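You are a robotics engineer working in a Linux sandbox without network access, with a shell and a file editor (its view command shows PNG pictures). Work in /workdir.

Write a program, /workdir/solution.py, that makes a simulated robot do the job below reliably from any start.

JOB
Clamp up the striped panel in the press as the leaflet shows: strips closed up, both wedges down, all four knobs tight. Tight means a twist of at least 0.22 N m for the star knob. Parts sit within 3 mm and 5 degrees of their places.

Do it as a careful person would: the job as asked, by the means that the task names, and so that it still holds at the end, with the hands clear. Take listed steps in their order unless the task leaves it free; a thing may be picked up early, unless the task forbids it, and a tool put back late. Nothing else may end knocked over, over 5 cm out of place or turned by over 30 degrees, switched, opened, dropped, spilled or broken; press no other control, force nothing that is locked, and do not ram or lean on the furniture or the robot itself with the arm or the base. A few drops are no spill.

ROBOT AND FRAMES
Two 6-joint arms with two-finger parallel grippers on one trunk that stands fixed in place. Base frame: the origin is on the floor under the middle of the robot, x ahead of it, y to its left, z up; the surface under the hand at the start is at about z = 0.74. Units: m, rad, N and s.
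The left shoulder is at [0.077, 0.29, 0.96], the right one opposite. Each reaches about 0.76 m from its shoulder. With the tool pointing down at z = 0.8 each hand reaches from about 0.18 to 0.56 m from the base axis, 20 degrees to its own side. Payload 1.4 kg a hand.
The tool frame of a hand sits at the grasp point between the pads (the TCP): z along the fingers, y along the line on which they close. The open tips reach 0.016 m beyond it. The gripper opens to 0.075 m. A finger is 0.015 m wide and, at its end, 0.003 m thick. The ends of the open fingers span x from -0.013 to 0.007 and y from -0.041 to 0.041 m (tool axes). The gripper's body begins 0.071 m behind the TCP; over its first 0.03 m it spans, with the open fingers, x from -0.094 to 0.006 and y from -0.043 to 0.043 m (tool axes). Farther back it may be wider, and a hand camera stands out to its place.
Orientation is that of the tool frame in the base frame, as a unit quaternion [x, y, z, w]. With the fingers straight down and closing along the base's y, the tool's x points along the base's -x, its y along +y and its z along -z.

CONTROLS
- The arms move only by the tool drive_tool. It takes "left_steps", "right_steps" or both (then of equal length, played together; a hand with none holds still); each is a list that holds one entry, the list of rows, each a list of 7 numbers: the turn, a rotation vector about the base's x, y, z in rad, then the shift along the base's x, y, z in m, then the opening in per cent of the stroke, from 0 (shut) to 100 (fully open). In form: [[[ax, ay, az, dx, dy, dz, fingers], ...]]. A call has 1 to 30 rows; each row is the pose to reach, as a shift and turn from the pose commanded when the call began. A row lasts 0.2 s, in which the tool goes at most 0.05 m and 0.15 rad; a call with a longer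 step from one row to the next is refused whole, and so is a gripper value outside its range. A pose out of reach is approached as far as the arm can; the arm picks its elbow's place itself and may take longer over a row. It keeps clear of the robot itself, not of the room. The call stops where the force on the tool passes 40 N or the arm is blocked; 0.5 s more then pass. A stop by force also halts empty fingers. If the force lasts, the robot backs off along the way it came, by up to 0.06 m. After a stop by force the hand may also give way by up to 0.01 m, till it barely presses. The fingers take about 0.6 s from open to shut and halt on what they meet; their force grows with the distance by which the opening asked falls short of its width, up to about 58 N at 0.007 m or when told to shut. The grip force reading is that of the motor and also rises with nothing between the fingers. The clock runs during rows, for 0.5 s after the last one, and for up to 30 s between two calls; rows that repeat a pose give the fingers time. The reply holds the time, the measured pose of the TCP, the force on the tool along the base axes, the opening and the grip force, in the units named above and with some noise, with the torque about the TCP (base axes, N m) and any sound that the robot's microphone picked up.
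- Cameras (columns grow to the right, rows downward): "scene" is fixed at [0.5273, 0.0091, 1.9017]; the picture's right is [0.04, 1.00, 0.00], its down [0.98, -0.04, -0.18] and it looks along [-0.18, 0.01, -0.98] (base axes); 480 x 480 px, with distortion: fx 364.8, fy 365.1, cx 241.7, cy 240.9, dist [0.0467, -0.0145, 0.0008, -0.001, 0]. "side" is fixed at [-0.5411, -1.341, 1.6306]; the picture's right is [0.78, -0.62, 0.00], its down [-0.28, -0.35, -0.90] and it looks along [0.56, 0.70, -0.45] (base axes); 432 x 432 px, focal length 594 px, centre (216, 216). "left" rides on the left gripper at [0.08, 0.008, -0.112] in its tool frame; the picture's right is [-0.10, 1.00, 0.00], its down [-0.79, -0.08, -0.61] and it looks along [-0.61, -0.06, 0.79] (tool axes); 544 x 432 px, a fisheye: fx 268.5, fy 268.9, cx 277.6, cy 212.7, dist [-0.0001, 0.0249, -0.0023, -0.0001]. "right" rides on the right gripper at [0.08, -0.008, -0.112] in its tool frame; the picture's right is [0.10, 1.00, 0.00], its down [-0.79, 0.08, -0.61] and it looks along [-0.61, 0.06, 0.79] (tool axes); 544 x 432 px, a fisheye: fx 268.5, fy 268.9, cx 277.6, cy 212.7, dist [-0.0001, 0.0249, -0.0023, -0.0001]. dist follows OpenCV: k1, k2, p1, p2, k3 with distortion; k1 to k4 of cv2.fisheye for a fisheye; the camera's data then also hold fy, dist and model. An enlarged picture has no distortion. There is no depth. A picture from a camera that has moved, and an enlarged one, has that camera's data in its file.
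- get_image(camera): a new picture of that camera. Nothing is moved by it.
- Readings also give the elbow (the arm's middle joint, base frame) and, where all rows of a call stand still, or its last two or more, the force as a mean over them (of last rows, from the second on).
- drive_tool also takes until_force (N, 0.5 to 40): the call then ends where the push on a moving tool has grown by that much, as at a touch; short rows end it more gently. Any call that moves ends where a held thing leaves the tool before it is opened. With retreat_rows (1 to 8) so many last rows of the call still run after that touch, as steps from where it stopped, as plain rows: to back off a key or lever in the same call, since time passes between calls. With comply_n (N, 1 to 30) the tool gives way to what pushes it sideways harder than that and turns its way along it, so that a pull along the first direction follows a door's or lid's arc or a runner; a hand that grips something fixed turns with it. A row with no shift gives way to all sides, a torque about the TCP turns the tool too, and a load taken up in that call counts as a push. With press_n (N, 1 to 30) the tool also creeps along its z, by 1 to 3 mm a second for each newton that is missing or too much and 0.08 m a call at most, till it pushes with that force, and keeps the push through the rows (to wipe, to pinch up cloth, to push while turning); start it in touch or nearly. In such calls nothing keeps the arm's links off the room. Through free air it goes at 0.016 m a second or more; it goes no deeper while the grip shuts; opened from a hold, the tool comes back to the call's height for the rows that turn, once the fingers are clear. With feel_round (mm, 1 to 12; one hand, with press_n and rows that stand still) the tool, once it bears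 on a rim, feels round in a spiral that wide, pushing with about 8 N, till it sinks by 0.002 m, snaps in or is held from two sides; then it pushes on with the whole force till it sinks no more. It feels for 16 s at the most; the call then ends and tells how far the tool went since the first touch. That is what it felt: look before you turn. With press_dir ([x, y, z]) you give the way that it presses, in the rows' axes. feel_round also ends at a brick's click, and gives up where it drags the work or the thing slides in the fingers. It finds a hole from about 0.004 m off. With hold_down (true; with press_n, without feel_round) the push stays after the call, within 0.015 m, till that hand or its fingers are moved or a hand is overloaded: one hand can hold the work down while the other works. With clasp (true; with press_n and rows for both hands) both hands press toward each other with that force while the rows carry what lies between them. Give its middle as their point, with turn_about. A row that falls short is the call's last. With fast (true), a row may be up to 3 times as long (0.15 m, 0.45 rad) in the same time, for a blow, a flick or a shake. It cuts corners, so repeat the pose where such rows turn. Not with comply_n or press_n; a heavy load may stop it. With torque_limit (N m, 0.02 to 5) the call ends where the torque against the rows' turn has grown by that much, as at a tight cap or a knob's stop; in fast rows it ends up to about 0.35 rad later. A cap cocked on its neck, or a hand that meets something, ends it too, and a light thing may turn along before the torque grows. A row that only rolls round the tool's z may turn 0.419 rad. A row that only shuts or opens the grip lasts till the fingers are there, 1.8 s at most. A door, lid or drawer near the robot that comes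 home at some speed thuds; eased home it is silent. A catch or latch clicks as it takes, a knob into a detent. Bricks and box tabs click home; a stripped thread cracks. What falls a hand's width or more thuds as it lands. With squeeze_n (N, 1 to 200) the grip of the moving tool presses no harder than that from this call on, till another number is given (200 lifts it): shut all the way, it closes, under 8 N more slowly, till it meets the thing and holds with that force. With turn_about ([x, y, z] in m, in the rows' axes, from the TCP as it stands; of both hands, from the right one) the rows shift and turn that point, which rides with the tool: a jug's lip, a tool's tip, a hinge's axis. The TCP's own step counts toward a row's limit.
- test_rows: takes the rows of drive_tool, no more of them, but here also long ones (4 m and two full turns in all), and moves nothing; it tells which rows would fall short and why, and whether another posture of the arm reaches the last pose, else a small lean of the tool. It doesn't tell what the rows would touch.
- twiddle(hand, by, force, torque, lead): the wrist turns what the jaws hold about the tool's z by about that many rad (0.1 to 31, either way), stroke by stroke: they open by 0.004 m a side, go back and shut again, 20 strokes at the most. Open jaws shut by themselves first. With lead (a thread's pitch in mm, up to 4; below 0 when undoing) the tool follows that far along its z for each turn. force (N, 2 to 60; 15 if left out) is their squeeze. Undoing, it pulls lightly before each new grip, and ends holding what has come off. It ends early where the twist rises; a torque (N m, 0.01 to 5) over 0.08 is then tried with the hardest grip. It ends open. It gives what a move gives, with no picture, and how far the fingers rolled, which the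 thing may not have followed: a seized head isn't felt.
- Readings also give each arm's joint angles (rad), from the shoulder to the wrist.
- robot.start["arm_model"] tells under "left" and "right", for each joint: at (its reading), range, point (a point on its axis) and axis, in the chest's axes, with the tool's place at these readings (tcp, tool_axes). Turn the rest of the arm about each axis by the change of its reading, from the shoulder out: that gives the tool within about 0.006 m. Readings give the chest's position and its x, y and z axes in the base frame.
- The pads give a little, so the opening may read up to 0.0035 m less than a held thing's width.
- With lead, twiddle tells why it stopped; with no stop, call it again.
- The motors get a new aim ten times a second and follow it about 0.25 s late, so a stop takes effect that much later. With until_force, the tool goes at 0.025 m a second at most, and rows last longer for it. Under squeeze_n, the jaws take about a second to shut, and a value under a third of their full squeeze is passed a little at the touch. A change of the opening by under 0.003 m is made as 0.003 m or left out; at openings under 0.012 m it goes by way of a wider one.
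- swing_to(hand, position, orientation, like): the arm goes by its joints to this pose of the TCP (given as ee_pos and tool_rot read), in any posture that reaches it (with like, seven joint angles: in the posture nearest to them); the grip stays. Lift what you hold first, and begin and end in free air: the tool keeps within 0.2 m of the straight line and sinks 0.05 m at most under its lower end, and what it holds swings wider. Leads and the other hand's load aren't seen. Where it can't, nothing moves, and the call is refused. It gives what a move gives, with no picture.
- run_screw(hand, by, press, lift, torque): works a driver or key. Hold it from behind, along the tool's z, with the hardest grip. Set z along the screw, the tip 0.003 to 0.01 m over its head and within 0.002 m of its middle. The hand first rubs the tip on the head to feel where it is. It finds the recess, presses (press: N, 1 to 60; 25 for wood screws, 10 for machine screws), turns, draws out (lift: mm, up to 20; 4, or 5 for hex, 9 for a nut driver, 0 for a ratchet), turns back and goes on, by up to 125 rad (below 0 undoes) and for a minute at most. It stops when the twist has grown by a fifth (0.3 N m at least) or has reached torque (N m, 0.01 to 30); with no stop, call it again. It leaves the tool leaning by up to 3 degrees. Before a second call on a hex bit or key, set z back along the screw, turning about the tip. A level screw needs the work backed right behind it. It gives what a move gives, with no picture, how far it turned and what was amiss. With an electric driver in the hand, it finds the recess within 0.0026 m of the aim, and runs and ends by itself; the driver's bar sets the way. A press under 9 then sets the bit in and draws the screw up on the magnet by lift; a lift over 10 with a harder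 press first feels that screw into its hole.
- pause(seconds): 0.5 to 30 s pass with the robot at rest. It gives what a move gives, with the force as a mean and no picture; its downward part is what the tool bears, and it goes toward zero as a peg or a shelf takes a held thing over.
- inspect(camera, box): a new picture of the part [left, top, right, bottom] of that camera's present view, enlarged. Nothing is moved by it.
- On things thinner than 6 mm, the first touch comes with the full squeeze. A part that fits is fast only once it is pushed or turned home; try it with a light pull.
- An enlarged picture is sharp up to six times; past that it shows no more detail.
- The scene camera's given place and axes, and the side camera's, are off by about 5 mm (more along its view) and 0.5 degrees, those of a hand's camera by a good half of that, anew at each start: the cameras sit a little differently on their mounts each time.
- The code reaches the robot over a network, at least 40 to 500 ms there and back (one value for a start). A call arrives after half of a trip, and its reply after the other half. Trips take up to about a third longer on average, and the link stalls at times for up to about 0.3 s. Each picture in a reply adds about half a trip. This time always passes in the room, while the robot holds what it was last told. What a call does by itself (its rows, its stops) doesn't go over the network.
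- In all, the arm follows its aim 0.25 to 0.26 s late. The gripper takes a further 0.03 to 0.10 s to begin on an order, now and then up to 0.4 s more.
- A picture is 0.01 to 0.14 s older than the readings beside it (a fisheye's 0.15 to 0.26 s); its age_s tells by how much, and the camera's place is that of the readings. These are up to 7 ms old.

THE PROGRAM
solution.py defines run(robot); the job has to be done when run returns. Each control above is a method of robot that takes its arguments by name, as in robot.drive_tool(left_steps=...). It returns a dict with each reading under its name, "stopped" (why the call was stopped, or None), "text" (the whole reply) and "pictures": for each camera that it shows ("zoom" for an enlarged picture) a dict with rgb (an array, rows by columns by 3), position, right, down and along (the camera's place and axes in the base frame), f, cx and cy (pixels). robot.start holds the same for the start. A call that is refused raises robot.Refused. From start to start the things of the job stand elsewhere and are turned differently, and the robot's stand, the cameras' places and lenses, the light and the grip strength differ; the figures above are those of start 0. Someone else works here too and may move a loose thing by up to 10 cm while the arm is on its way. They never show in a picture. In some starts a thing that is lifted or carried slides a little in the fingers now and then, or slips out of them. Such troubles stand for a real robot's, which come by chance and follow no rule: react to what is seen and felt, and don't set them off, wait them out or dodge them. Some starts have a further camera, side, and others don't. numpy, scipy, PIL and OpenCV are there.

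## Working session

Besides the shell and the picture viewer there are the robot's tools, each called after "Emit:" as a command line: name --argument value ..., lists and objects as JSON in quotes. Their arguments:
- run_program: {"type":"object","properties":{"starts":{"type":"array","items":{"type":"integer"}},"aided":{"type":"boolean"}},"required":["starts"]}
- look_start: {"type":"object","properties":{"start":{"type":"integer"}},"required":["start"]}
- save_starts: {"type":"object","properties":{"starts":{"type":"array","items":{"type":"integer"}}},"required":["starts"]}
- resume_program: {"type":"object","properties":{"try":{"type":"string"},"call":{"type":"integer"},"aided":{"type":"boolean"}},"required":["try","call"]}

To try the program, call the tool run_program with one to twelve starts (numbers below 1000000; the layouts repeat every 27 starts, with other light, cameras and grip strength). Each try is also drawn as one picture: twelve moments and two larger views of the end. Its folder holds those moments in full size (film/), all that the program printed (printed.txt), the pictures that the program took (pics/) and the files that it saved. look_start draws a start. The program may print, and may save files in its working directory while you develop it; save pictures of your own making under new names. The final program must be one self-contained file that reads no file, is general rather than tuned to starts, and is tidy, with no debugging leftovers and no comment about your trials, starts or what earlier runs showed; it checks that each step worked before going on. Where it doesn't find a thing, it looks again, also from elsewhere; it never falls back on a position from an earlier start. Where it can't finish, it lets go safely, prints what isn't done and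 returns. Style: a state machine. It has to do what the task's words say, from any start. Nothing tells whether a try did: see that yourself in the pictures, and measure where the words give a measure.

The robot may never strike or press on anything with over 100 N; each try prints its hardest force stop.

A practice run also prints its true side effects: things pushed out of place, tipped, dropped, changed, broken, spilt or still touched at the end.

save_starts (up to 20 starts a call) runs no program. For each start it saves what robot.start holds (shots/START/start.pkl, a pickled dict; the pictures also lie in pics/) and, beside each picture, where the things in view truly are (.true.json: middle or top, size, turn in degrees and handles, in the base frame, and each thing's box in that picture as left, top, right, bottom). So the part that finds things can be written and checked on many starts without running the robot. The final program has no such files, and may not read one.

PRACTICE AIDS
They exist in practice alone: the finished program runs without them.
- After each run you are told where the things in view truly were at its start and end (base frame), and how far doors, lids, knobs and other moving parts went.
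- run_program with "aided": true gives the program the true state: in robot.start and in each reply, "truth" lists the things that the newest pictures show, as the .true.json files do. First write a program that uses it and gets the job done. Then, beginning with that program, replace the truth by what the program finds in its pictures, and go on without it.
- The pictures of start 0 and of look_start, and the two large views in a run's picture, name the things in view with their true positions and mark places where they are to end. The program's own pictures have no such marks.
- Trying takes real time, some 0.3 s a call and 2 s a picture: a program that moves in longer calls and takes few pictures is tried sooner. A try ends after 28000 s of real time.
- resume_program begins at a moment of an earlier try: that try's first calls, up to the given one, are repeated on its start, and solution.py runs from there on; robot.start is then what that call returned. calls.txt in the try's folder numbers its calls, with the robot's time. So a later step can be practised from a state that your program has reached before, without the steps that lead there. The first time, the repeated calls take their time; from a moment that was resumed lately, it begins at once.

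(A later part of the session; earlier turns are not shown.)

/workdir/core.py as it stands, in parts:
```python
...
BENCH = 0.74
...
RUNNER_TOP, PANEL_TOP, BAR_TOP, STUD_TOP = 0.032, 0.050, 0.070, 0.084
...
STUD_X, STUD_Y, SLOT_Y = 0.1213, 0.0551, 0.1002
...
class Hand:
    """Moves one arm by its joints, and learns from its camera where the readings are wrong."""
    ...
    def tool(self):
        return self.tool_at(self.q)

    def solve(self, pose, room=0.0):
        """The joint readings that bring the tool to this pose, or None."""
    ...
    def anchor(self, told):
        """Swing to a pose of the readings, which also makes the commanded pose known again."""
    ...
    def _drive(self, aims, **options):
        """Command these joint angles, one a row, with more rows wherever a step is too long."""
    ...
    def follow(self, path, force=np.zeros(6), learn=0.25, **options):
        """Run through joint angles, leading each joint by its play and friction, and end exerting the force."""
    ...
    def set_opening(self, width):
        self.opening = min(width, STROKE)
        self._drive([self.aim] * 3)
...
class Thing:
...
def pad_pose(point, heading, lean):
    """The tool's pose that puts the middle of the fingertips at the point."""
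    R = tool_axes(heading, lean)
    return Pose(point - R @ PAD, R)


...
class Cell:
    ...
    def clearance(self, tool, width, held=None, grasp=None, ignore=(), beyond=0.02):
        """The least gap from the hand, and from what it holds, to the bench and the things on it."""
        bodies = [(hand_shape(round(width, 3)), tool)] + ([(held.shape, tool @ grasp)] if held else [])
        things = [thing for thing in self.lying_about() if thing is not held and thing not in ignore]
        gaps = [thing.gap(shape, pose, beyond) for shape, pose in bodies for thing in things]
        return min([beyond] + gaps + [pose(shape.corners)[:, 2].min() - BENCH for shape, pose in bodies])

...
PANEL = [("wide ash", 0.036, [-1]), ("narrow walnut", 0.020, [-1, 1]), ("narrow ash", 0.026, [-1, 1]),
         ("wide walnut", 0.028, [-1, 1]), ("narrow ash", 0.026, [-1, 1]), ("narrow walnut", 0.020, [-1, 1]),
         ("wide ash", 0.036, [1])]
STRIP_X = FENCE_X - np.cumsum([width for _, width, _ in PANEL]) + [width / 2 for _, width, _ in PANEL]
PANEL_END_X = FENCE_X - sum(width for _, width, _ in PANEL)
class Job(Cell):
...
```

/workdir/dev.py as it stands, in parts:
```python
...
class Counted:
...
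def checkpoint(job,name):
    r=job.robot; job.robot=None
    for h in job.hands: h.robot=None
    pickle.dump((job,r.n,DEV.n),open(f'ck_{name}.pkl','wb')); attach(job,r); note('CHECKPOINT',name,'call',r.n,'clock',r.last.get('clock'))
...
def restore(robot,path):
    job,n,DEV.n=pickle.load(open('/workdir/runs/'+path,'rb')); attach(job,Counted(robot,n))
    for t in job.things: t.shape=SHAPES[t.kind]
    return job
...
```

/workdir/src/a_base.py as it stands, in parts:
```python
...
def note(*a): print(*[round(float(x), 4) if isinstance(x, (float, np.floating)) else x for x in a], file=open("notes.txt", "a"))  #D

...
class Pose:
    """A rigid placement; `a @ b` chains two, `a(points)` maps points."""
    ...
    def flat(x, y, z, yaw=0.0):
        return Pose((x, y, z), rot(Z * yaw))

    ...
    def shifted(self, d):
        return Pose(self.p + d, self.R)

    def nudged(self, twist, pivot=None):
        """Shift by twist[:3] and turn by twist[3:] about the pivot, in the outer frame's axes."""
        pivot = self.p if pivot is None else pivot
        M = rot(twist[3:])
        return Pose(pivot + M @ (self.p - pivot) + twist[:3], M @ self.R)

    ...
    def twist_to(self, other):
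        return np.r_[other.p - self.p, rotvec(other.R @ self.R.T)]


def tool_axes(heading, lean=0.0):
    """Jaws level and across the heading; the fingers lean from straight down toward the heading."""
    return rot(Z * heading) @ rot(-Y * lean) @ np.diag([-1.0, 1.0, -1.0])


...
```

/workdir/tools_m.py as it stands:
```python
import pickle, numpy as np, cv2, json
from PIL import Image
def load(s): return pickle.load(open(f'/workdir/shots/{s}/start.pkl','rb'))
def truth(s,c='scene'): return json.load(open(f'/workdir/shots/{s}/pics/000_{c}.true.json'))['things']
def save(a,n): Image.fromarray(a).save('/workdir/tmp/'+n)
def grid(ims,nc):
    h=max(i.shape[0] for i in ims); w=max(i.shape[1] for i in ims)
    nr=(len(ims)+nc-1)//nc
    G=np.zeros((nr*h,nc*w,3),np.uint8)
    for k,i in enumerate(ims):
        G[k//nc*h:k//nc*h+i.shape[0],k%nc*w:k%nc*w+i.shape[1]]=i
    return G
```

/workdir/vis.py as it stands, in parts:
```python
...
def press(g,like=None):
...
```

```bash
cd /workdir; cat runs/019_start2/notes.txt | cut -c1-140 | grep -v "pic "; grep -o "('knob[^)]*)" runs/019_start2/notes.txt | tr '\n' ' '
```

```text
move right 27 dq [-1.78 -0.09  3.7   1.95  0.6  -1.05] dp [-2.01  0.02 -0.55] F [0.4 0.7 1.5] [ 0.    0.09 -0.04] w 0.0498
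look right agree 0.6222 cam [-0.13  0.06  0.04  0.03 -0.   -0.08] [('knob', 137, 0.68), ('knob', 133, 0.56)]
move right 6 dq [-3.39  2.04 -4.6   4.64  1.08 -0.79] dp [-0.3  -1.37  0.24] F [0.3 0.1 1. ] [-0.03  0.1  -0.01] w 0.0498
gripped knob 0.034 0.034 off [ 0.57 -1.38 -0.18]
move right 23 dq [  0.16   2.26 -11.98   4.72  -4.88   1.63] dp [0.33 2.23 1.71] F [-0.4  0.8  1.1] [-0.05  0.01  0.03] w 0.0338
look right agree 0.8983 cam [-0.78  0.38 -0.22 -0.13 -0.85  0.22] [('press', 296, 0.84), ('wide ash', 71, 1.0), ('narrow walnut', 65, 1.0), 
  grasp change [-0.44  0.08 -0.18 -1.81  3.94 -1.63]
move right 4 dq [ 2.24  1.24 -3.48  1.01 -1.78 -1.69] dp [-0.57  1.21  0.23] F [1.3 1.9 0.3] [-0.03  0.08 -0.05] w 0.0338
  settle [-0.61  1.23  1.25]
move right 2 dq [ 1.5   0.25  3.41 -4.26 -1.75 -1.71] dp [-0.67  0.47 -1.  ] F [ 1.8  2.4 -0.3] [-0.02  0.05 -0.01] w 0.0338
  settle [-0.72  0.48 -0.98]
move right 2 dq [-0.46  0.25  0.77  1.62  5.2   7.07] dp [ 0.22 -1.01 -0.12] F [ 0.3  2.2 -1.2] [ 0.04  0.04 -0.02] w 0.0338
  settle [ 0.27 -1.15 -0.11]
move right 2 dq [-0.46  0.25 -3.74  1.11  1.96  1.47] dp [0.8  0.41 0.74] F [-0.6 -1.4 -0.9] [-0.04 -0.02 -0.03] w 0.0338
  settle [0.86 0.41 0.75]
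move right 2 dq [-0.46  0.25  9.71 -9.74  1.19  1.47] dp [-0.05 -0.69 -2.46] F [ 0.7  0.7 -0.3] [ 0.   -0.02 -0.04] w 0.0338
  settle [-0.04 -0.73 -2.45]
move right 2 dq [-0.19  0.25  3.88  1.48  1.19  1.47] dp [-0.67 -1.4  -0.8 ] F [-1.1 -1.5 -1. ] [ 0.02 -0.02 -0.01] w 0.0338
  settle [-0.73 -1.54 -0.8 ]
move right 2 dq [-0.05  0.25 -0.62 -0.57  1.04 -4.75] dp [0.52 0.07 0.02] F [-1.7 -1.5 -1.6] [-0.01 -0.09 -0.05] w 0.0338
  settle [0.53 0.06 0.03]
move right 2 dq [ 0.06  0.25 -0.69  0.25  0.89 -4.75] dp [ 0.37 -0.04  0.07] F [ 1.3  0.7 -0.1] [ 0.02 -0.08  0.  ] w 0.0338
look right agree 0.8781 cam [ 0.22 -0.16 -0.01  0.1  -0.26 -0.47] [('press', 245, 0.84), ('wide ash', 70, 1.0), ('narrow walnut', 62, 1.0), 
  grasp change [-0.11  0.03  0.13 -1.12 -1.34 -1.79]
  settle [ 0.79 -0.17 -0.01]
move right 2 dq [ 0.68 -0.48  0.5   0.05 -0.52  0.47] dp [-0.38  0.13  0.08] F [-0.7 -0.6 -1.1] [ 0.03 -0.01  0.04] w 0.0338
  settle [-0.4   0.11  0.09]
move right 2 dq [ 0.68 -0.15 -2.5   4.83  2.02  0.47] dp [-0.2  -0.34  0.8 ] F [-2.8 -3.6 -0.4] [0.05 0.04 0.05] w 0.0338
  settle [-0.2  -0.43  0.8 ]
move right 2 dq [ 0.01 -0.15  0.35  1.55 -0.26  0.47] dp [-0.31 -0.34  0.05] F [-2.1 -1.9 -0.3] [-0.03 -0.04 -0.03] w 0.0338
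  settle [-0.35 -0.39  0.06]
move right 2 dq [ 0.01 -0.15  0.35  1.49 -0.28  0.47] dp [-0.31 -0.33  0.05] F [-0.8 -1.1  0.9] [-0.03 -0.03  0.  ] w 0.0338
  settle [-0.34 -0.38  0.06]
move right 2 dq [ 0.01 -0.14  0.35  1.45 -0.29  0.47] dp [-0.3  -0.32  0.04] F [-0.3 -0.1 -0.3] [-0.05 -0.02  0.03] w 0.0338
  settle [-0.34 -0.37  0.05]
move right 2 dq [ 0.01  0.33 -0.67  1.53 -0.29  0.47] dp [-0.17 -0.13  0.07] F [-1.9 -2.7 -1.3] [ 0.   -0.02 -0.02] w 0.0338
  settle [-0.21 -0.17  0.08]
CHECKPOINT over call 255 clock 455.2
move right 2 dq [-0.23  0.51 -6.63  9.16 -0.29  0.41] dp [-0.14 -0.24  1.53] F [-1.8 -1.5  0.8] [-0.08 -0.06  0.  ] w 0.0338
knob at [-0.2  -0.31  1.54 -2.42  1.94 -0.66]
move right 2 dq [ -0.66   0.15 -11.07   8.53  -0.29   0.36] dp [0.83 0.92 2.55] F [0.  0.6 1.9] [-0.06 -0.03  0.  ] w 0.0338
knob at [ 0.84  0.95  0.56  2.07 -1.01 -1.  ]
move right 3 dq [ -0.71  -0.91 -11.73   9.93  -0.29  -4.86] dp [1.06 0.85 3.15] F [1.6 0.6 3.7] [0.   0.02 0.02] w 0.0338
knob at [ 1.07  0.88 -0.83  2.3  -1.21  4.18]
move right 3 dq [ -0.75  -3.02 -15.98  16.36  -0.36  -4.71] dp [1.04 0.85 5.1 ] F [1.6 1.1 4.5] [0.02 0.03 0.02] w 0.0338
knob at [ 1.05  0.88 -0.88  2.27 -1.1   3.99]
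move right 4 dq [ -0.79  -5.27 -18.8   21.15  -0.36  -4.75] dp [1.04 0.83 6.75] F [3.2 2.6 5.6] [0.   0.05 0.01] w 0.0338
knob at [ 1.05  0.87 -1.23  2.51 -1.26  3.99]
look right agree 0.889 cam [ 0.22 -0.27  0.06 -0.13 -0.54 -0.08] [('press', 236, 0.86), ('wide ash', 70, 1.0), ('narrow walnut', 61, 1.0), (
  grasp change [-0.04  0.03  0.06 -1.36 -0.52 -0.48]
knob at [ 1.35  0.62 -1.22  3.27 -0.56  4.43]
CHECKPOINT on call 262 clock 461.4
('knob', 137, 0.68) ('knob', 133, 0.56) ('knob', 124, 0.69) ('knob', 124, 0.69) ('knob', 124, 0.67) 
```

```bash
cd /workdir; cat >> dev.py <<'EOF'
def tell(job,h,kind='star knob',near=None):
    T=job.robot.get_image(camera=h.name)['truth']; near=h.tool.p if near is None else near
    t=min([t for t in T if t['name']==kind],key=lambda t:np.linalg.norm(np.subtract(t['centre'],near)),default=None)
    note('   TRUTH',t and {k:v for k,v in t.items() if k not in('name','size','box')})
EOF
cat > solution.py <<'EOF'
import sys; sys.path.insert(0,'/workdir')
from dev import *
def run(robot):
    job=restore(robot,'019_start2/ck_on.pkl'); h=job.hands[1]; k=h.held
    stud=job.press.pose((-STUD_X,STUD_Y,STUD_TOP))
    tell(job,h)
    base=Pose.flat(*(stud-.001*Z),(h.tool@h.grasp).yaw)@h.grasp.inv
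    def at(a,dz=0): return base.nudged(np.r_[0,0,dz,0,0,a],stud)
    note([ (a,h.solve(at(a)) is not None) for a in np.arange(-4,2,.5)])
    dz=0; W=np.r_[0,0,-3,0,0,0]
    for n in range(5):
        path=[h.solve(at(a,dz+a*.00125/6.283)) for a in np.linspace(0,-2*np.pi/3,18)]
        h.follow(path[:1]*2,force=W,learn=0); h.follow(path,force=W,learn=0)
        note('knob',(h.tool@h.grasp).p*1e3-stud*1e3); tell(job,h)
        h.follow([h.q]*2,learn=0)
        h.held=None; h.set_opening(.048); dz-=.00125/3
        tell(job,h)
        h.follow([h.solve(at(a,dz)) for a in np.linspace(-2*np.pi/3,0,18)])
        h.set_opening(0); h.held=k
EOF
```

```text
(no output)
```

Emit:
resume_program --try "019_start2" --call 262 --aided true

```text
start 2: the program ran to its end; ended at 533 s after 41 calls; force stops 0; side effects: press knob is still touched; picture: runs/020_start2/film.png
truly, at the start (base frame, m): wide ash strip middle [0.427, 0.334, 0.749], turned -7.0 degrees; narrow walnut strip middle [0.217, 0.394, 0.749], turned 92.0 degrees; narrow ash strip middle [0.351, -0.216, 0.749], turned 5.0 degrees; wide walnut strip middle [0.46, -0.285, 0.749], turned 1.0 degrees; narrow ash strip middle [0.378, 0.246, 0.749], turned -4.0 degrees; narrow walnut strip middle [0.475, 0.172, 0.749], turned -6.0 degrees; wide ash strip middle [0.468, 0.44, 0.749], turned 178.0 degrees; press wedge middle [0.556, -0.213, 0.763], turned 5.0 degrees; oak clamping bar middle [0.357, -0.341, 0.75], turned -93.0 degrees; press wedge middle [0.613, -0.387, 0.763], turned -123.0 degrees; oak clamping bar middle [0.385, -0.394, 0.75], turned -90.0 degrees; star knob middle [0.402, -0.547, 0.751], turned -29.0 degrees; star knob middle [0.367, -0.466, 0.751], turned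 111.0 degrees; star knob middle [0.265, -0.526, 0.751], turned -79.0 degrees; star knob middle [0.607, -0.455, 0.751], turned 117.0 degrees
truly, at the end (base frame, m): wide ash strip middle [0.505, -0.02, 0.781], turned -90.0 degrees; narrow walnut strip middle [0.378, -0.021, 0.781], turned -90.0 degrees; narrow ash strip middle [0.454, -0.021, 0.781], turned 90.0 degrees; wide walnut strip middle [0.427, -0.019, 0.781], turned 90.0 degrees; narrow ash strip middle [0.401, -0.019, 0.781], turned -90.0 degrees; narrow walnut strip middle [0.477, -0.021, 0.781], turned -90.0 degrees; wide ash strip middle [0.35, -0.021, 0.781], turned 90.0 degrees; press wedge middle [0.318, -0.12, 0.775], turned -90.0 degrees; oak clamping bar middle [0.414, -0.073, 0.822], turned -90.0 degrees; press wedge middle [0.318, 0.079, 0.777], turned -90.0 degrees; oak clamping bar middle [0.415, 0.034, 0.8], turned -90.0 degrees; star knob middle [0.402, -0.547, 0.751], turned -29.0 degrees; star knob middle [0.294, 0.035, 0.827], turned -84.0 degrees; star knob middle [0.265, -0.526, 0.751], turned -79.0 degrees; star knob middle [0.607, -0.455, 0.751], turned 117.0 degrees
```

```bash
cd /workdir; cat runs/020_start2/notes.txt | cut -c1-170 | grep -v "pic \|right 2 dq"
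```

```text
   TRUTH {'centre': [0.296, 0.035, 0.834], 'yaw': 157.0, 'tilt': 0, 'foot_top_z': [0.823, 0.845]}
[(np.float64(-4.0), False), (np.float64(-3.5), False), (np.float64(-3.0), False), (np.float64(-2.5), False), (np.float64(-2.0), True), (np.float64(-1.5), True), (np.float
move right 18 dq [-1.2  15.13 -3.81 -4.38 -0.09 -8.39] dp [ 0.52 -0.14 -5.  ] F [2.8 4.3 0.9] [-0.03 -0.09  0.06] w 0.0338
knob [ 0.41 -0.26 -6.41]
   TRUTH {'centre': [0.294, 0.035, 0.828], 'yaw': 37.0, 'tilt': 0, 'foot_top_z': [0.817, 0.839]}
   TRUTH {'centre': [0.294, 0.035, 0.828], 'yaw': 37.0, 'tilt': 0, 'foot_top_z': [0.817, 0.839]}
move right 18 dq [-2.52  1.43 -7.3   0.23 -3.53 -0.08] dp [1.43 1.36 0.89] F [ 3.8  4.7 -0.2] [-0.05 -0.05 -0.05] w 0.0478
move right 18 dq [ -1.21   3.9   -7.41   6.18   0.4  -11.67] dp [ 0.42 -0.29  0.21] F [1.7 0.8 2.7] [ 0.29 -0.5   0.06] w 0.0338
knob [ 0.38 -0.35 -1.62]
   TRUTH {'centre': [0.294, 0.035, 0.828], 'yaw': -83.0, 'tilt': 0, 'foot_top_z': [0.817, 0.839]}
   TRUTH {'centre': [0.294, 0.035, 0.828], 'yaw': -83.0, 'tilt': 0, 'foot_top_z': [0.817, 0.839]}
move right 18 dq [ 2.03  7.35 -9.75  2.88 -3.35 -0.34] dp [-0.37  1.93 -0.84] F [3.6 5.2 0.6] [-0.04  0.01 -0.06] w 0.0478
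move right 18 dq [ -1.36   5.95  -4.     0.45  -0.04 -13.34] dp [ 0.38 -0.34 -1.37] F [2.3 3.5 1.4] [ 0.1  -0.22  0.06] w 0.0338
knob [ 0.33 -0.38 -3.61]
   TRUTH {'centre': [0.294, 0.035, 0.827], 'yaw': 157.0, 'tilt': 0, 'foot_top_z': [0.816, 0.838]}
   TRUTH {'centre': [0.294, 0.035, 0.827], 'yaw': 157.0, 'tilt': 0, 'foot_top_z': [0.816, 0.838]}
move right 18 dq [ 0.76 -3.75  0.25 -4.1  -3.39 -2.49] dp [0.1  1.56 1.21] F [ 5.1  6.7 -0.4] [-0.04  0.01 -0.1 ] w 0.0478
move right 18 dq [ -1.03   2.42  -6.05   4.92   2.17 -11.69] dp [ 0.59 -0.43  0.39] F [3.2 5.  1. ] [ 0.06 -0.18  0.09] w 0.0338
knob [ 0.6  -0.49 -2.27]
   TRUTH {'centre': [0.294, 0.035, 0.827], 'yaw': 37.0, 'tilt': 0, 'foot_top_z': [0.816, 0.838]}
   TRUTH {'centre': [0.294, 0.035, 0.827], 'yaw': 37.0, 'tilt': 0, 'foot_top_z': [0.816, 0.838]}
move right 18 dq [ 1.72  0.49 -2.66 -2.42 -3.37 -2.37] dp [-0.22  1.77  0.19] F [3.3 5.5 0.3] [-0.06 -0.04 -0.05] w 0.0478
move right 18 dq [-0.48  5.68 -6.96  5.43  3.77 -9.6 ] dp [ 0.55 -0.56 -0.75] F [2.5 3.1 2.6] [ 0.07 -0.1   0.07] w 0.0338
knob [ 0.54 -0.69 -3.82]
   TRUTH {'centre': [0.294, 0.035, 0.827], 'yaw': -83.0, 'tilt': 0, 'foot_top_z': [0.815, 0.838]}
   TRUTH {'centre': [0.294, 0.035, 0.827], 'yaw': -83.0, 'tilt': 0, 'foot_top_z': [0.816, 0.838]}
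move right 18 dq [-2.6   0.41 -1.57 -0.54 -1.15 -3.69] dp [ 1.18 -0.1   0.13] F [3.2 4.5 0.8] [-0.07  0.   -0.04] w 0.0478
```

```bash
cd /workdir; cat > tmp/f1.py <<'EOF'
import sys,re; sys.path.insert(0,'/workdir')
from dev import *
class Fake:
    start=load(0); Refused=Exception
job=Job(Fake())
def world(px,py):
    P=Pose.flat(px,py,BENCH); job.press=Thing('press',P); job.things=[job.press]
    job.things+=[Thing(k,P@Pose.flat(x,0,RUNNER_TOP,np.pi/2)) for (k,_,_),x in zip(PANEL,STRIP_X)]
    job.things+=[Thing('bar',P@Pose.flat(0,s*STUD_Y,PANEL_TOP)) for s in (-1,1)]
    job.things+=[Thing('wedge',P@Pose.flat(PANEL_END_X-.0135,s*SLOT_Y,.015)) for s in (-1,1)]
for px in (.415,.515,.565):
  for py in (-.07,.03,.08):
    world(px,py)
    for s in (-1,1):
        line=f'{px} {py} {s:2d} '
        for h in job.hands:
            line+=' | '+h.name[0]
            for lean in (.3,.5,.7,.85,1.0,1.15):
                ok=[]
                for hd in np.radians(np.arange(-150,151,6)):
                    t=pad_pose(job.press.pose((STUD_X,s*STUD_Y,BAR_TOP+.0145)),hd,lean)
                    if h.solve(t,.02) is not None and h.solve(t.shifted(.007*Z),0.02) is not None and job.clearance(t,.048)>.002: ok.append(round(np.degrees(hd)))
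                line+=f' {len(ok)*6:3d}'
        print(line)
EOF
python tmp/f1.py
```

```text
0.415 -0.07 -1  | l   0   0  60  90  42   0 | r 216 192 180 174 102  60
0.415 -0.07  1  | l   0 108 132 138 102  66 | r   0 132 144 150  78   6
0.415 0.03 -1  | l   0  96 126 138  66   0 | r  66 138 150 150 102  66
0.415 0.03  1  | l 180 174 174 168 102  66 | r   0   0  96 108  48   0
0.415 0.08 -1  | l  66 138 150 150  78   6 | r   0  96 126 138 102  66
0.415 0.08  1  | l 216 192 180 174 102  60 | r   0   0  48  90  36   0
0.515 -0.07 -1  | l   0   0   0   0   6   0 | r   0  42 102 120  78  42
0.515 -0.07  1  | l   0   0   6  78  66  42 | r   0   0  48  84  36   0
0.515 0.03 -1  | l   0   0   0  66  18   0 | r   0   0  60  96  78  48
0.515 0.03  1  | l   0   0  96 108  78  48 | r   0   0   0   0  12   0
0.515 0.08 -1  | l   0   0  60  96  36   0 | r   0   0   0  66  60  42
0.515 0.08  1  | l   0  48 108 120  78  42 | r   0   0   0   0   0   0
0.565 -0.07 -1  | l   0   0   0   0   0   0 | r   0   0  36  84  66  36
0.565 -0.07  1  | l   0   0   0   0  42  30 | r   0   0   0  24  12   0
0.565 0.03 -1  | l   0   0   0   0  12   0 | r   0   0   0  36  48  30
0.565 0.03  1  | l   0   0   0  72  60  36 | r   0   0   0   0   0   0
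0.565 0.08 -1  | l   0   0   0  30  12   0 | r   0   0   0   0  36  24
0.565 0.08  1  | l   0   0  48  84  66  36 | r   0   0   0   0   0   0
```

```bash
cd /workdir; cat > solution.py <<'EOF'
import sys; sys.path.insert(0,'/workdir')
from dev import *
def run(robot):
    job=restore(robot,'019_start2/ck_on.pkl'); h=job.hands[1]; k=h.held
    stud=job.press.pose((-STUD_X,STUD_Y,STUD_TOP))
    base=Pose.flat(*(stud-.007*Z),(h.tool@h.grasp).yaw)@h.grasp.inv
    def at(a,dz=0): return base.nudged(np.r_[0,0,dz,0,0,a],stud)
    dz=0; W=np.r_[0,0,-1,0,0,0]; t0=time.time(); c0=job.robot.last['clock']
    def arc(a,b): return [h.solve(at(x,dz),-.1) for x in np.linspace(a,b,int(abs(a-b)/.12)+2)]
    for n in range(24):
        S=np.radians([120,45,35,25,100][n] if n<5 else 120)
        h.follow(arc(0,-S),force=W,learn=0); lag=(at(-S,dz).twist_to(h.tool))[5]
        note('lag',lag,'Mz',h.moment[2])
        if n<6 or lag>.04: tell(job,h)
        if lag>.04: break
        h.held=None; h.set_opening(.048); dz-=.00125*S/6.283
        h.follow(arc(-S,0))
        h.set_opening(0); h.held=k; note('width',h.width)
        if n<6: tell(job,h)
    note('wall',time.time()-t0,'robot',job.robot.last['clock']-c0)
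    h.follow([h.q]*2,learn=0); h.held=None; h.set_opening(.048)
    now=base.twist_to(h.tool)[5]; back=now+np.pi/3*np.floor((0.6-now)/(np.pi/3))
    h.follow(arc(now,back)); h.set_opening(0); h.held=k
    checkpoint(job,'snug'); tell(job,h)
    for M in (.05,.1,.15,.2,.25,.3,.35,.4,.5,.6,.8,1.,1.2):
        now=base.twist_to(h.tool)[5]
        h.follow(arc(now,now-.01),force=np.r_[0,0,0,0,0,-M],learn=0); note('M',M,'angle',np.degrees(base.twist_to(h.tool)[5]),h.moment[2]); tell(job,h)
EOF
```

```text
(no output)
```

Emit:
resume_program --try "019_start2" --call 262 --aided true

```text
start 2: the program ran to its end; ended at 771 s after 139 calls; force stops 0; side effects: press knob is still touched; picture: runs/021_start2/film.png
truly, at the start (base frame, m): wide ash strip middle [0.427, 0.334, 0.749], turned -7.0 degrees; narrow walnut strip middle [0.217, 0.394, 0.749], turned 92.0 degrees; narrow ash strip middle [0.351, -0.216, 0.749], turned 5.0 degrees; wide walnut strip middle [0.46, -0.285, 0.749], turned 1.0 degrees; narrow ash strip middle [0.378, 0.246, 0.749], turned -4.0 degrees; narrow walnut strip middle [0.475, 0.172, 0.749], turned -6.0 degrees; wide ash strip middle [0.468, 0.44, 0.749], turned 178.0 degrees; press wedge middle [0.556, -0.213, 0.763], turned 5.0 degrees; oak clamping bar middle [0.357, -0.341, 0.75], turned -93.0 degrees; press wedge middle [0.613, -0.387, 0.763], turned -123.0 degrees; oak clamping bar middle [0.385, -0.394, 0.75], turned -90.0 degrees; star knob middle [0.402, -0.547, 0.751], turned -29.0 degrees; star knob middle [0.367, -0.466, 0.751], turned 111.0 degrees; star knob middle [0.265, -0.526, 0.751], turned -79.0 degrees; star knob middle [0.607, -0.455, 0.751], turned 117.0 degrees
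truly, at the end (base frame, m): wide ash strip middle [0.505, -0.02, 0.781], turned -90.0 degrees; narrow walnut strip middle [0.377, -0.021, 0.781], turned -90.0 degrees; narrow ash strip middle [0.454, -0.021, 0.781], turned 90.0 degrees; wide walnut strip middle [0.427, -0.019, 0.781], turned 90.0 degrees; narrow ash strip middle [0.4, -0.019, 0.781], turned -90.0 degrees; narrow walnut strip middle [0.477, -0.021, 0.781], turned -90.0 degrees; wide ash strip middle [0.349, -0.021, 0.781], turned 90.0 degrees; press wedge middle [0.318, -0.121, 0.779], turned -90.0 degrees; oak clamping bar middle [0.414, -0.073, 0.822], turned -90.0 degrees; press wedge middle [0.318, 0.079, 0.779], turned -90.0 degrees; oak clamping bar middle [0.415, 0.035, 0.805], turned -90.0 degrees; star knob middle [0.402, -0.547, 0.751], turned -29.0 degrees; star knob middle [0.294, 0.035, 0.819], turned 46.0 degrees; star knob middle [0.265, -0.526, 0.751], turned -79.0 degrees; star knob middle [0.607, -0.455, 0.751], turned 117.0 degrees
```

```bash
cd /workdir; cat runs/021_start2/notes.txt | grep -v "pic \|^move" | sed "s/TRUTH {'centre': \[0.294, 0.035, //; s/'foot_top_z.*//; s/'tilt': 0,//" | tr '\n' ' ' | sed 's/lag/\nlag/g; s/ M /\nM /g' | cut -c1-200
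```

```text
lag 0.0074 Mz 0.08    0.828], 'yaw': 37.0,   width 0.034    0.828], 'yaw': 37.0,   
lag 0.0071 Mz 0.06    0.828], 'yaw': -8.0,   width 0.0335    0.828], 'yaw': -8.0,   
lag 0.0037 Mz 0.08    0.828], 'yaw': -43.0,   width 0.034    0.828], 'yaw': -43.0,   
lag 0.0074 Mz 0.05    0.828], 'yaw': -68.0,   width 0.0335    0.828], 'yaw': -67.0,   
lag 0.0111 Mz 0.07    0.827], 'yaw': -166.0,   width 0.034    0.827], 'yaw': -166.0,   
lag 0.0071 Mz 0.06    0.827], 'yaw': 74.0,   width 0.034    0.827], 'yaw': 74.0,   
lag 0.0074 Mz 0.05 width 0.034 
lag 0.0004 Mz 0.04 width 0.034 
lag 0.0021 Mz 0.04 width 0.034 
lag 0.0025 Mz 0.11 width 0.034 
lag 0.003 Mz 0.07 width 0.034 
lag 0.0024 Mz 0.04 width 0.034 
lag 0.0013 Mz 0.06 width 0.034 
lag 0.0034 Mz 0.04 width 0.034 
lag 0.0022 Mz 0.07 width 0.034 
lag 0.0101 Mz 0.01 width 0.034 
lag 0.0141 Mz 0.08 width 0.034 
lag -0.0037 Mz 0.01 width 0.034 
lag 0.0072 Mz 0.11 width 0.0338 
lag 0.0134 Mz 0.11 width 0.0338 
lag 0.0014 Mz 0.1 width 0.0338 
lag 0.0051 Mz 0.09 width 0.0335 
lag 0.0014 Mz 0.12 width 0.0335 
lag 0.0073 Mz 0.1 width 0.0335 wall 105.7635 robot 287.4 CHECKPOINT snug call 374 clock 754.4    0.819], 'yaw': 83.0,  
M 0.05 angle -0.2269 0.05    0.819], 'yaw': 83.0,  
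M 0.1 angle -1.0809 0.1    0.819], 'yaw': 82.0,  
M 0.15 angle -1.9763 -0.02    0.819], 'yaw': 81.0,  
M 0.2 angle -3.3795 0.12    0.819], 'yaw': 80.0,  
M 0.25 angle -4.9717 0.05    0.819], 'yaw': 78.0,  
M 0.3 angle -6.9025 0.06    0.819], 'yaw': 77.0,  
M 0.35 angle -9.1037 0.06    0.819], 'yaw': 74.0,  
M 0.4 angle -11.4643 0.03    0.819], 'yaw': 72.0,  
M 0.5 angle -14.757 0.02    0.819], 'yaw': 69.0,  
M 0.6 angle -18.7506 0.07    0.819], 'yaw': 65.0,  
M 0.8 angle -23.8117 0.08    0.819], 'yaw': 60.0,  
M 1.0 angle -30.4643 0.08    0.819], 'yaw': 54.0,  
M 1.2 angle -38.0529 0.09    0.819], 'yaw': 46.0,   
```

```bash
cd /workdir; cat > solution.py <<'EOF'
import sys; sys.path.insert(0,'/workdir')
from dev import *
def run(robot):
    h=Hand(Counted(robot),'right'); log=[]
    for P in (Pose((.3,.03,.86),tool_axes(.5,0)),Pose((.62,-.05,.87),tool_axes(.4,.85))):
        h.anchor(P); a0=h.aim.copy(); L=[]
        for d in np.r_[np.arange(0,40,2),np.arange(40,-30,-2),np.arange(-30,20,2)]:
            h._drive([a0+d*1e-3]); L.append(np.r_[d,(h.motors-a0)*1e3])
        log.append(np.array(L))
    pickle.dump(log,open('log.pkl','wb'))
EOF
cat > tmp/p1.py <<'EOF'
import sys,pickle,glob; sys.path.insert(0,'/workdir')
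from dev import *
log=pickle.load(open(sys.argv[1],'rb')); ims=[]
for L in log:
    for j in range(6):
        im=np.full((250,220,3),255,np.uint8); P=np.c_[100+L[:,0]*2.8,125-(L[:,j+1]-L[:,j+1].mean())*3].astype(np.int32)
        cv2.polylines(im,[P],False,(160,160,160)); [cv2.circle(im,tuple(map(int,p)),1,(200,0,0),-1) for p in P]; ims.append(im)
save(grid(ims,6),'a.png')
EOF
```

```text
(no output)
```

Emit:
run_program --starts '[2]' --aided true

```text
start 2: the program ran to its end; ended at 140 s after 162 calls; force stops 0; side effects: none; picture: runs/022_start2/film.png
truly, at the start (base frame, m): wide ash strip middle [0.427, 0.334, 0.749], turned -7.0 degrees; narrow walnut strip middle [0.217, 0.394, 0.749], turned 92.0 degrees; narrow ash strip middle [0.351, -0.216, 0.749], turned 5.0 degrees; wide walnut strip middle [0.46, -0.285, 0.749], turned 1.0 degrees; narrow ash strip middle [0.378, 0.246, 0.749], turned -4.0 degrees; narrow walnut strip middle [0.475, 0.172, 0.749], turned -6.0 degrees; wide ash strip middle [0.468, 0.44, 0.749], turned 178.0 degrees; press wedge middle [0.556, -0.213, 0.763], turned 5.0 degrees; oak clamping bar middle [0.357, -0.341, 0.75], turned -93.0 degrees; press wedge middle [0.613, -0.387, 0.763], turned -123.0 degrees; oak clamping bar middle [0.385, -0.394, 0.75], turned -90.0 degrees; star knob middle [0.402, -0.547, 0.751], turned -29.0 degrees; star knob middle [0.367, -0.466, 0.751], turned 111.0 degrees; star knob middle [0.265, -0.526, 0.751], turned -79.0 degrees; star knob middle [0.607, -0.455, 0.751], turned 117.0 degrees
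truly, at the end (base frame, m): wide ash strip middle [0.427, 0.334, 0.749], turned -7.0 degrees; narrow walnut strip middle [0.217, 0.394, 0.749], turned 92.0 degrees; narrow ash strip middle [0.351, -0.216, 0.749], turned 5.0 degrees; wide walnut strip middle [0.46, -0.285, 0.749], turned 1.0 degrees; narrow ash strip middle [0.378, 0.246, 0.749], turned -4.0 degrees; narrow walnut strip middle [0.475, 0.172, 0.749], turned -6.0 degrees; wide ash strip middle [0.468, 0.44, 0.749], turned 178.0 degrees; press wedge middle [0.556, -0.213, 0.763], turned 5.0 degrees; oak clamping bar middle [0.357, -0.341, 0.75], turned -93.0 degrees; press wedge middle [0.613, -0.387, 0.763], turned -123.0 degrees; oak clamping bar middle [0.385, -0.394, 0.75], turned -90.0 degrees; star knob middle [0.402, -0.547, 0.751], turned -29.0 degrees; star knob middle [0.367, -0.466, 0.751], turned 111.0 degrees; star knob middle [0.265, -0.526, 0.751], turned -79.0 degrees; star knob middle [0.607, -0.455, 0.751], turned 117.0 degrees; leaflet middle [0.753, -0.049, 0.873], turned -93.0 degrees
```

```bash
cd /workdir; python tmp/p1.py runs/022_start2/log.pkl
```

```text
(no output)
```

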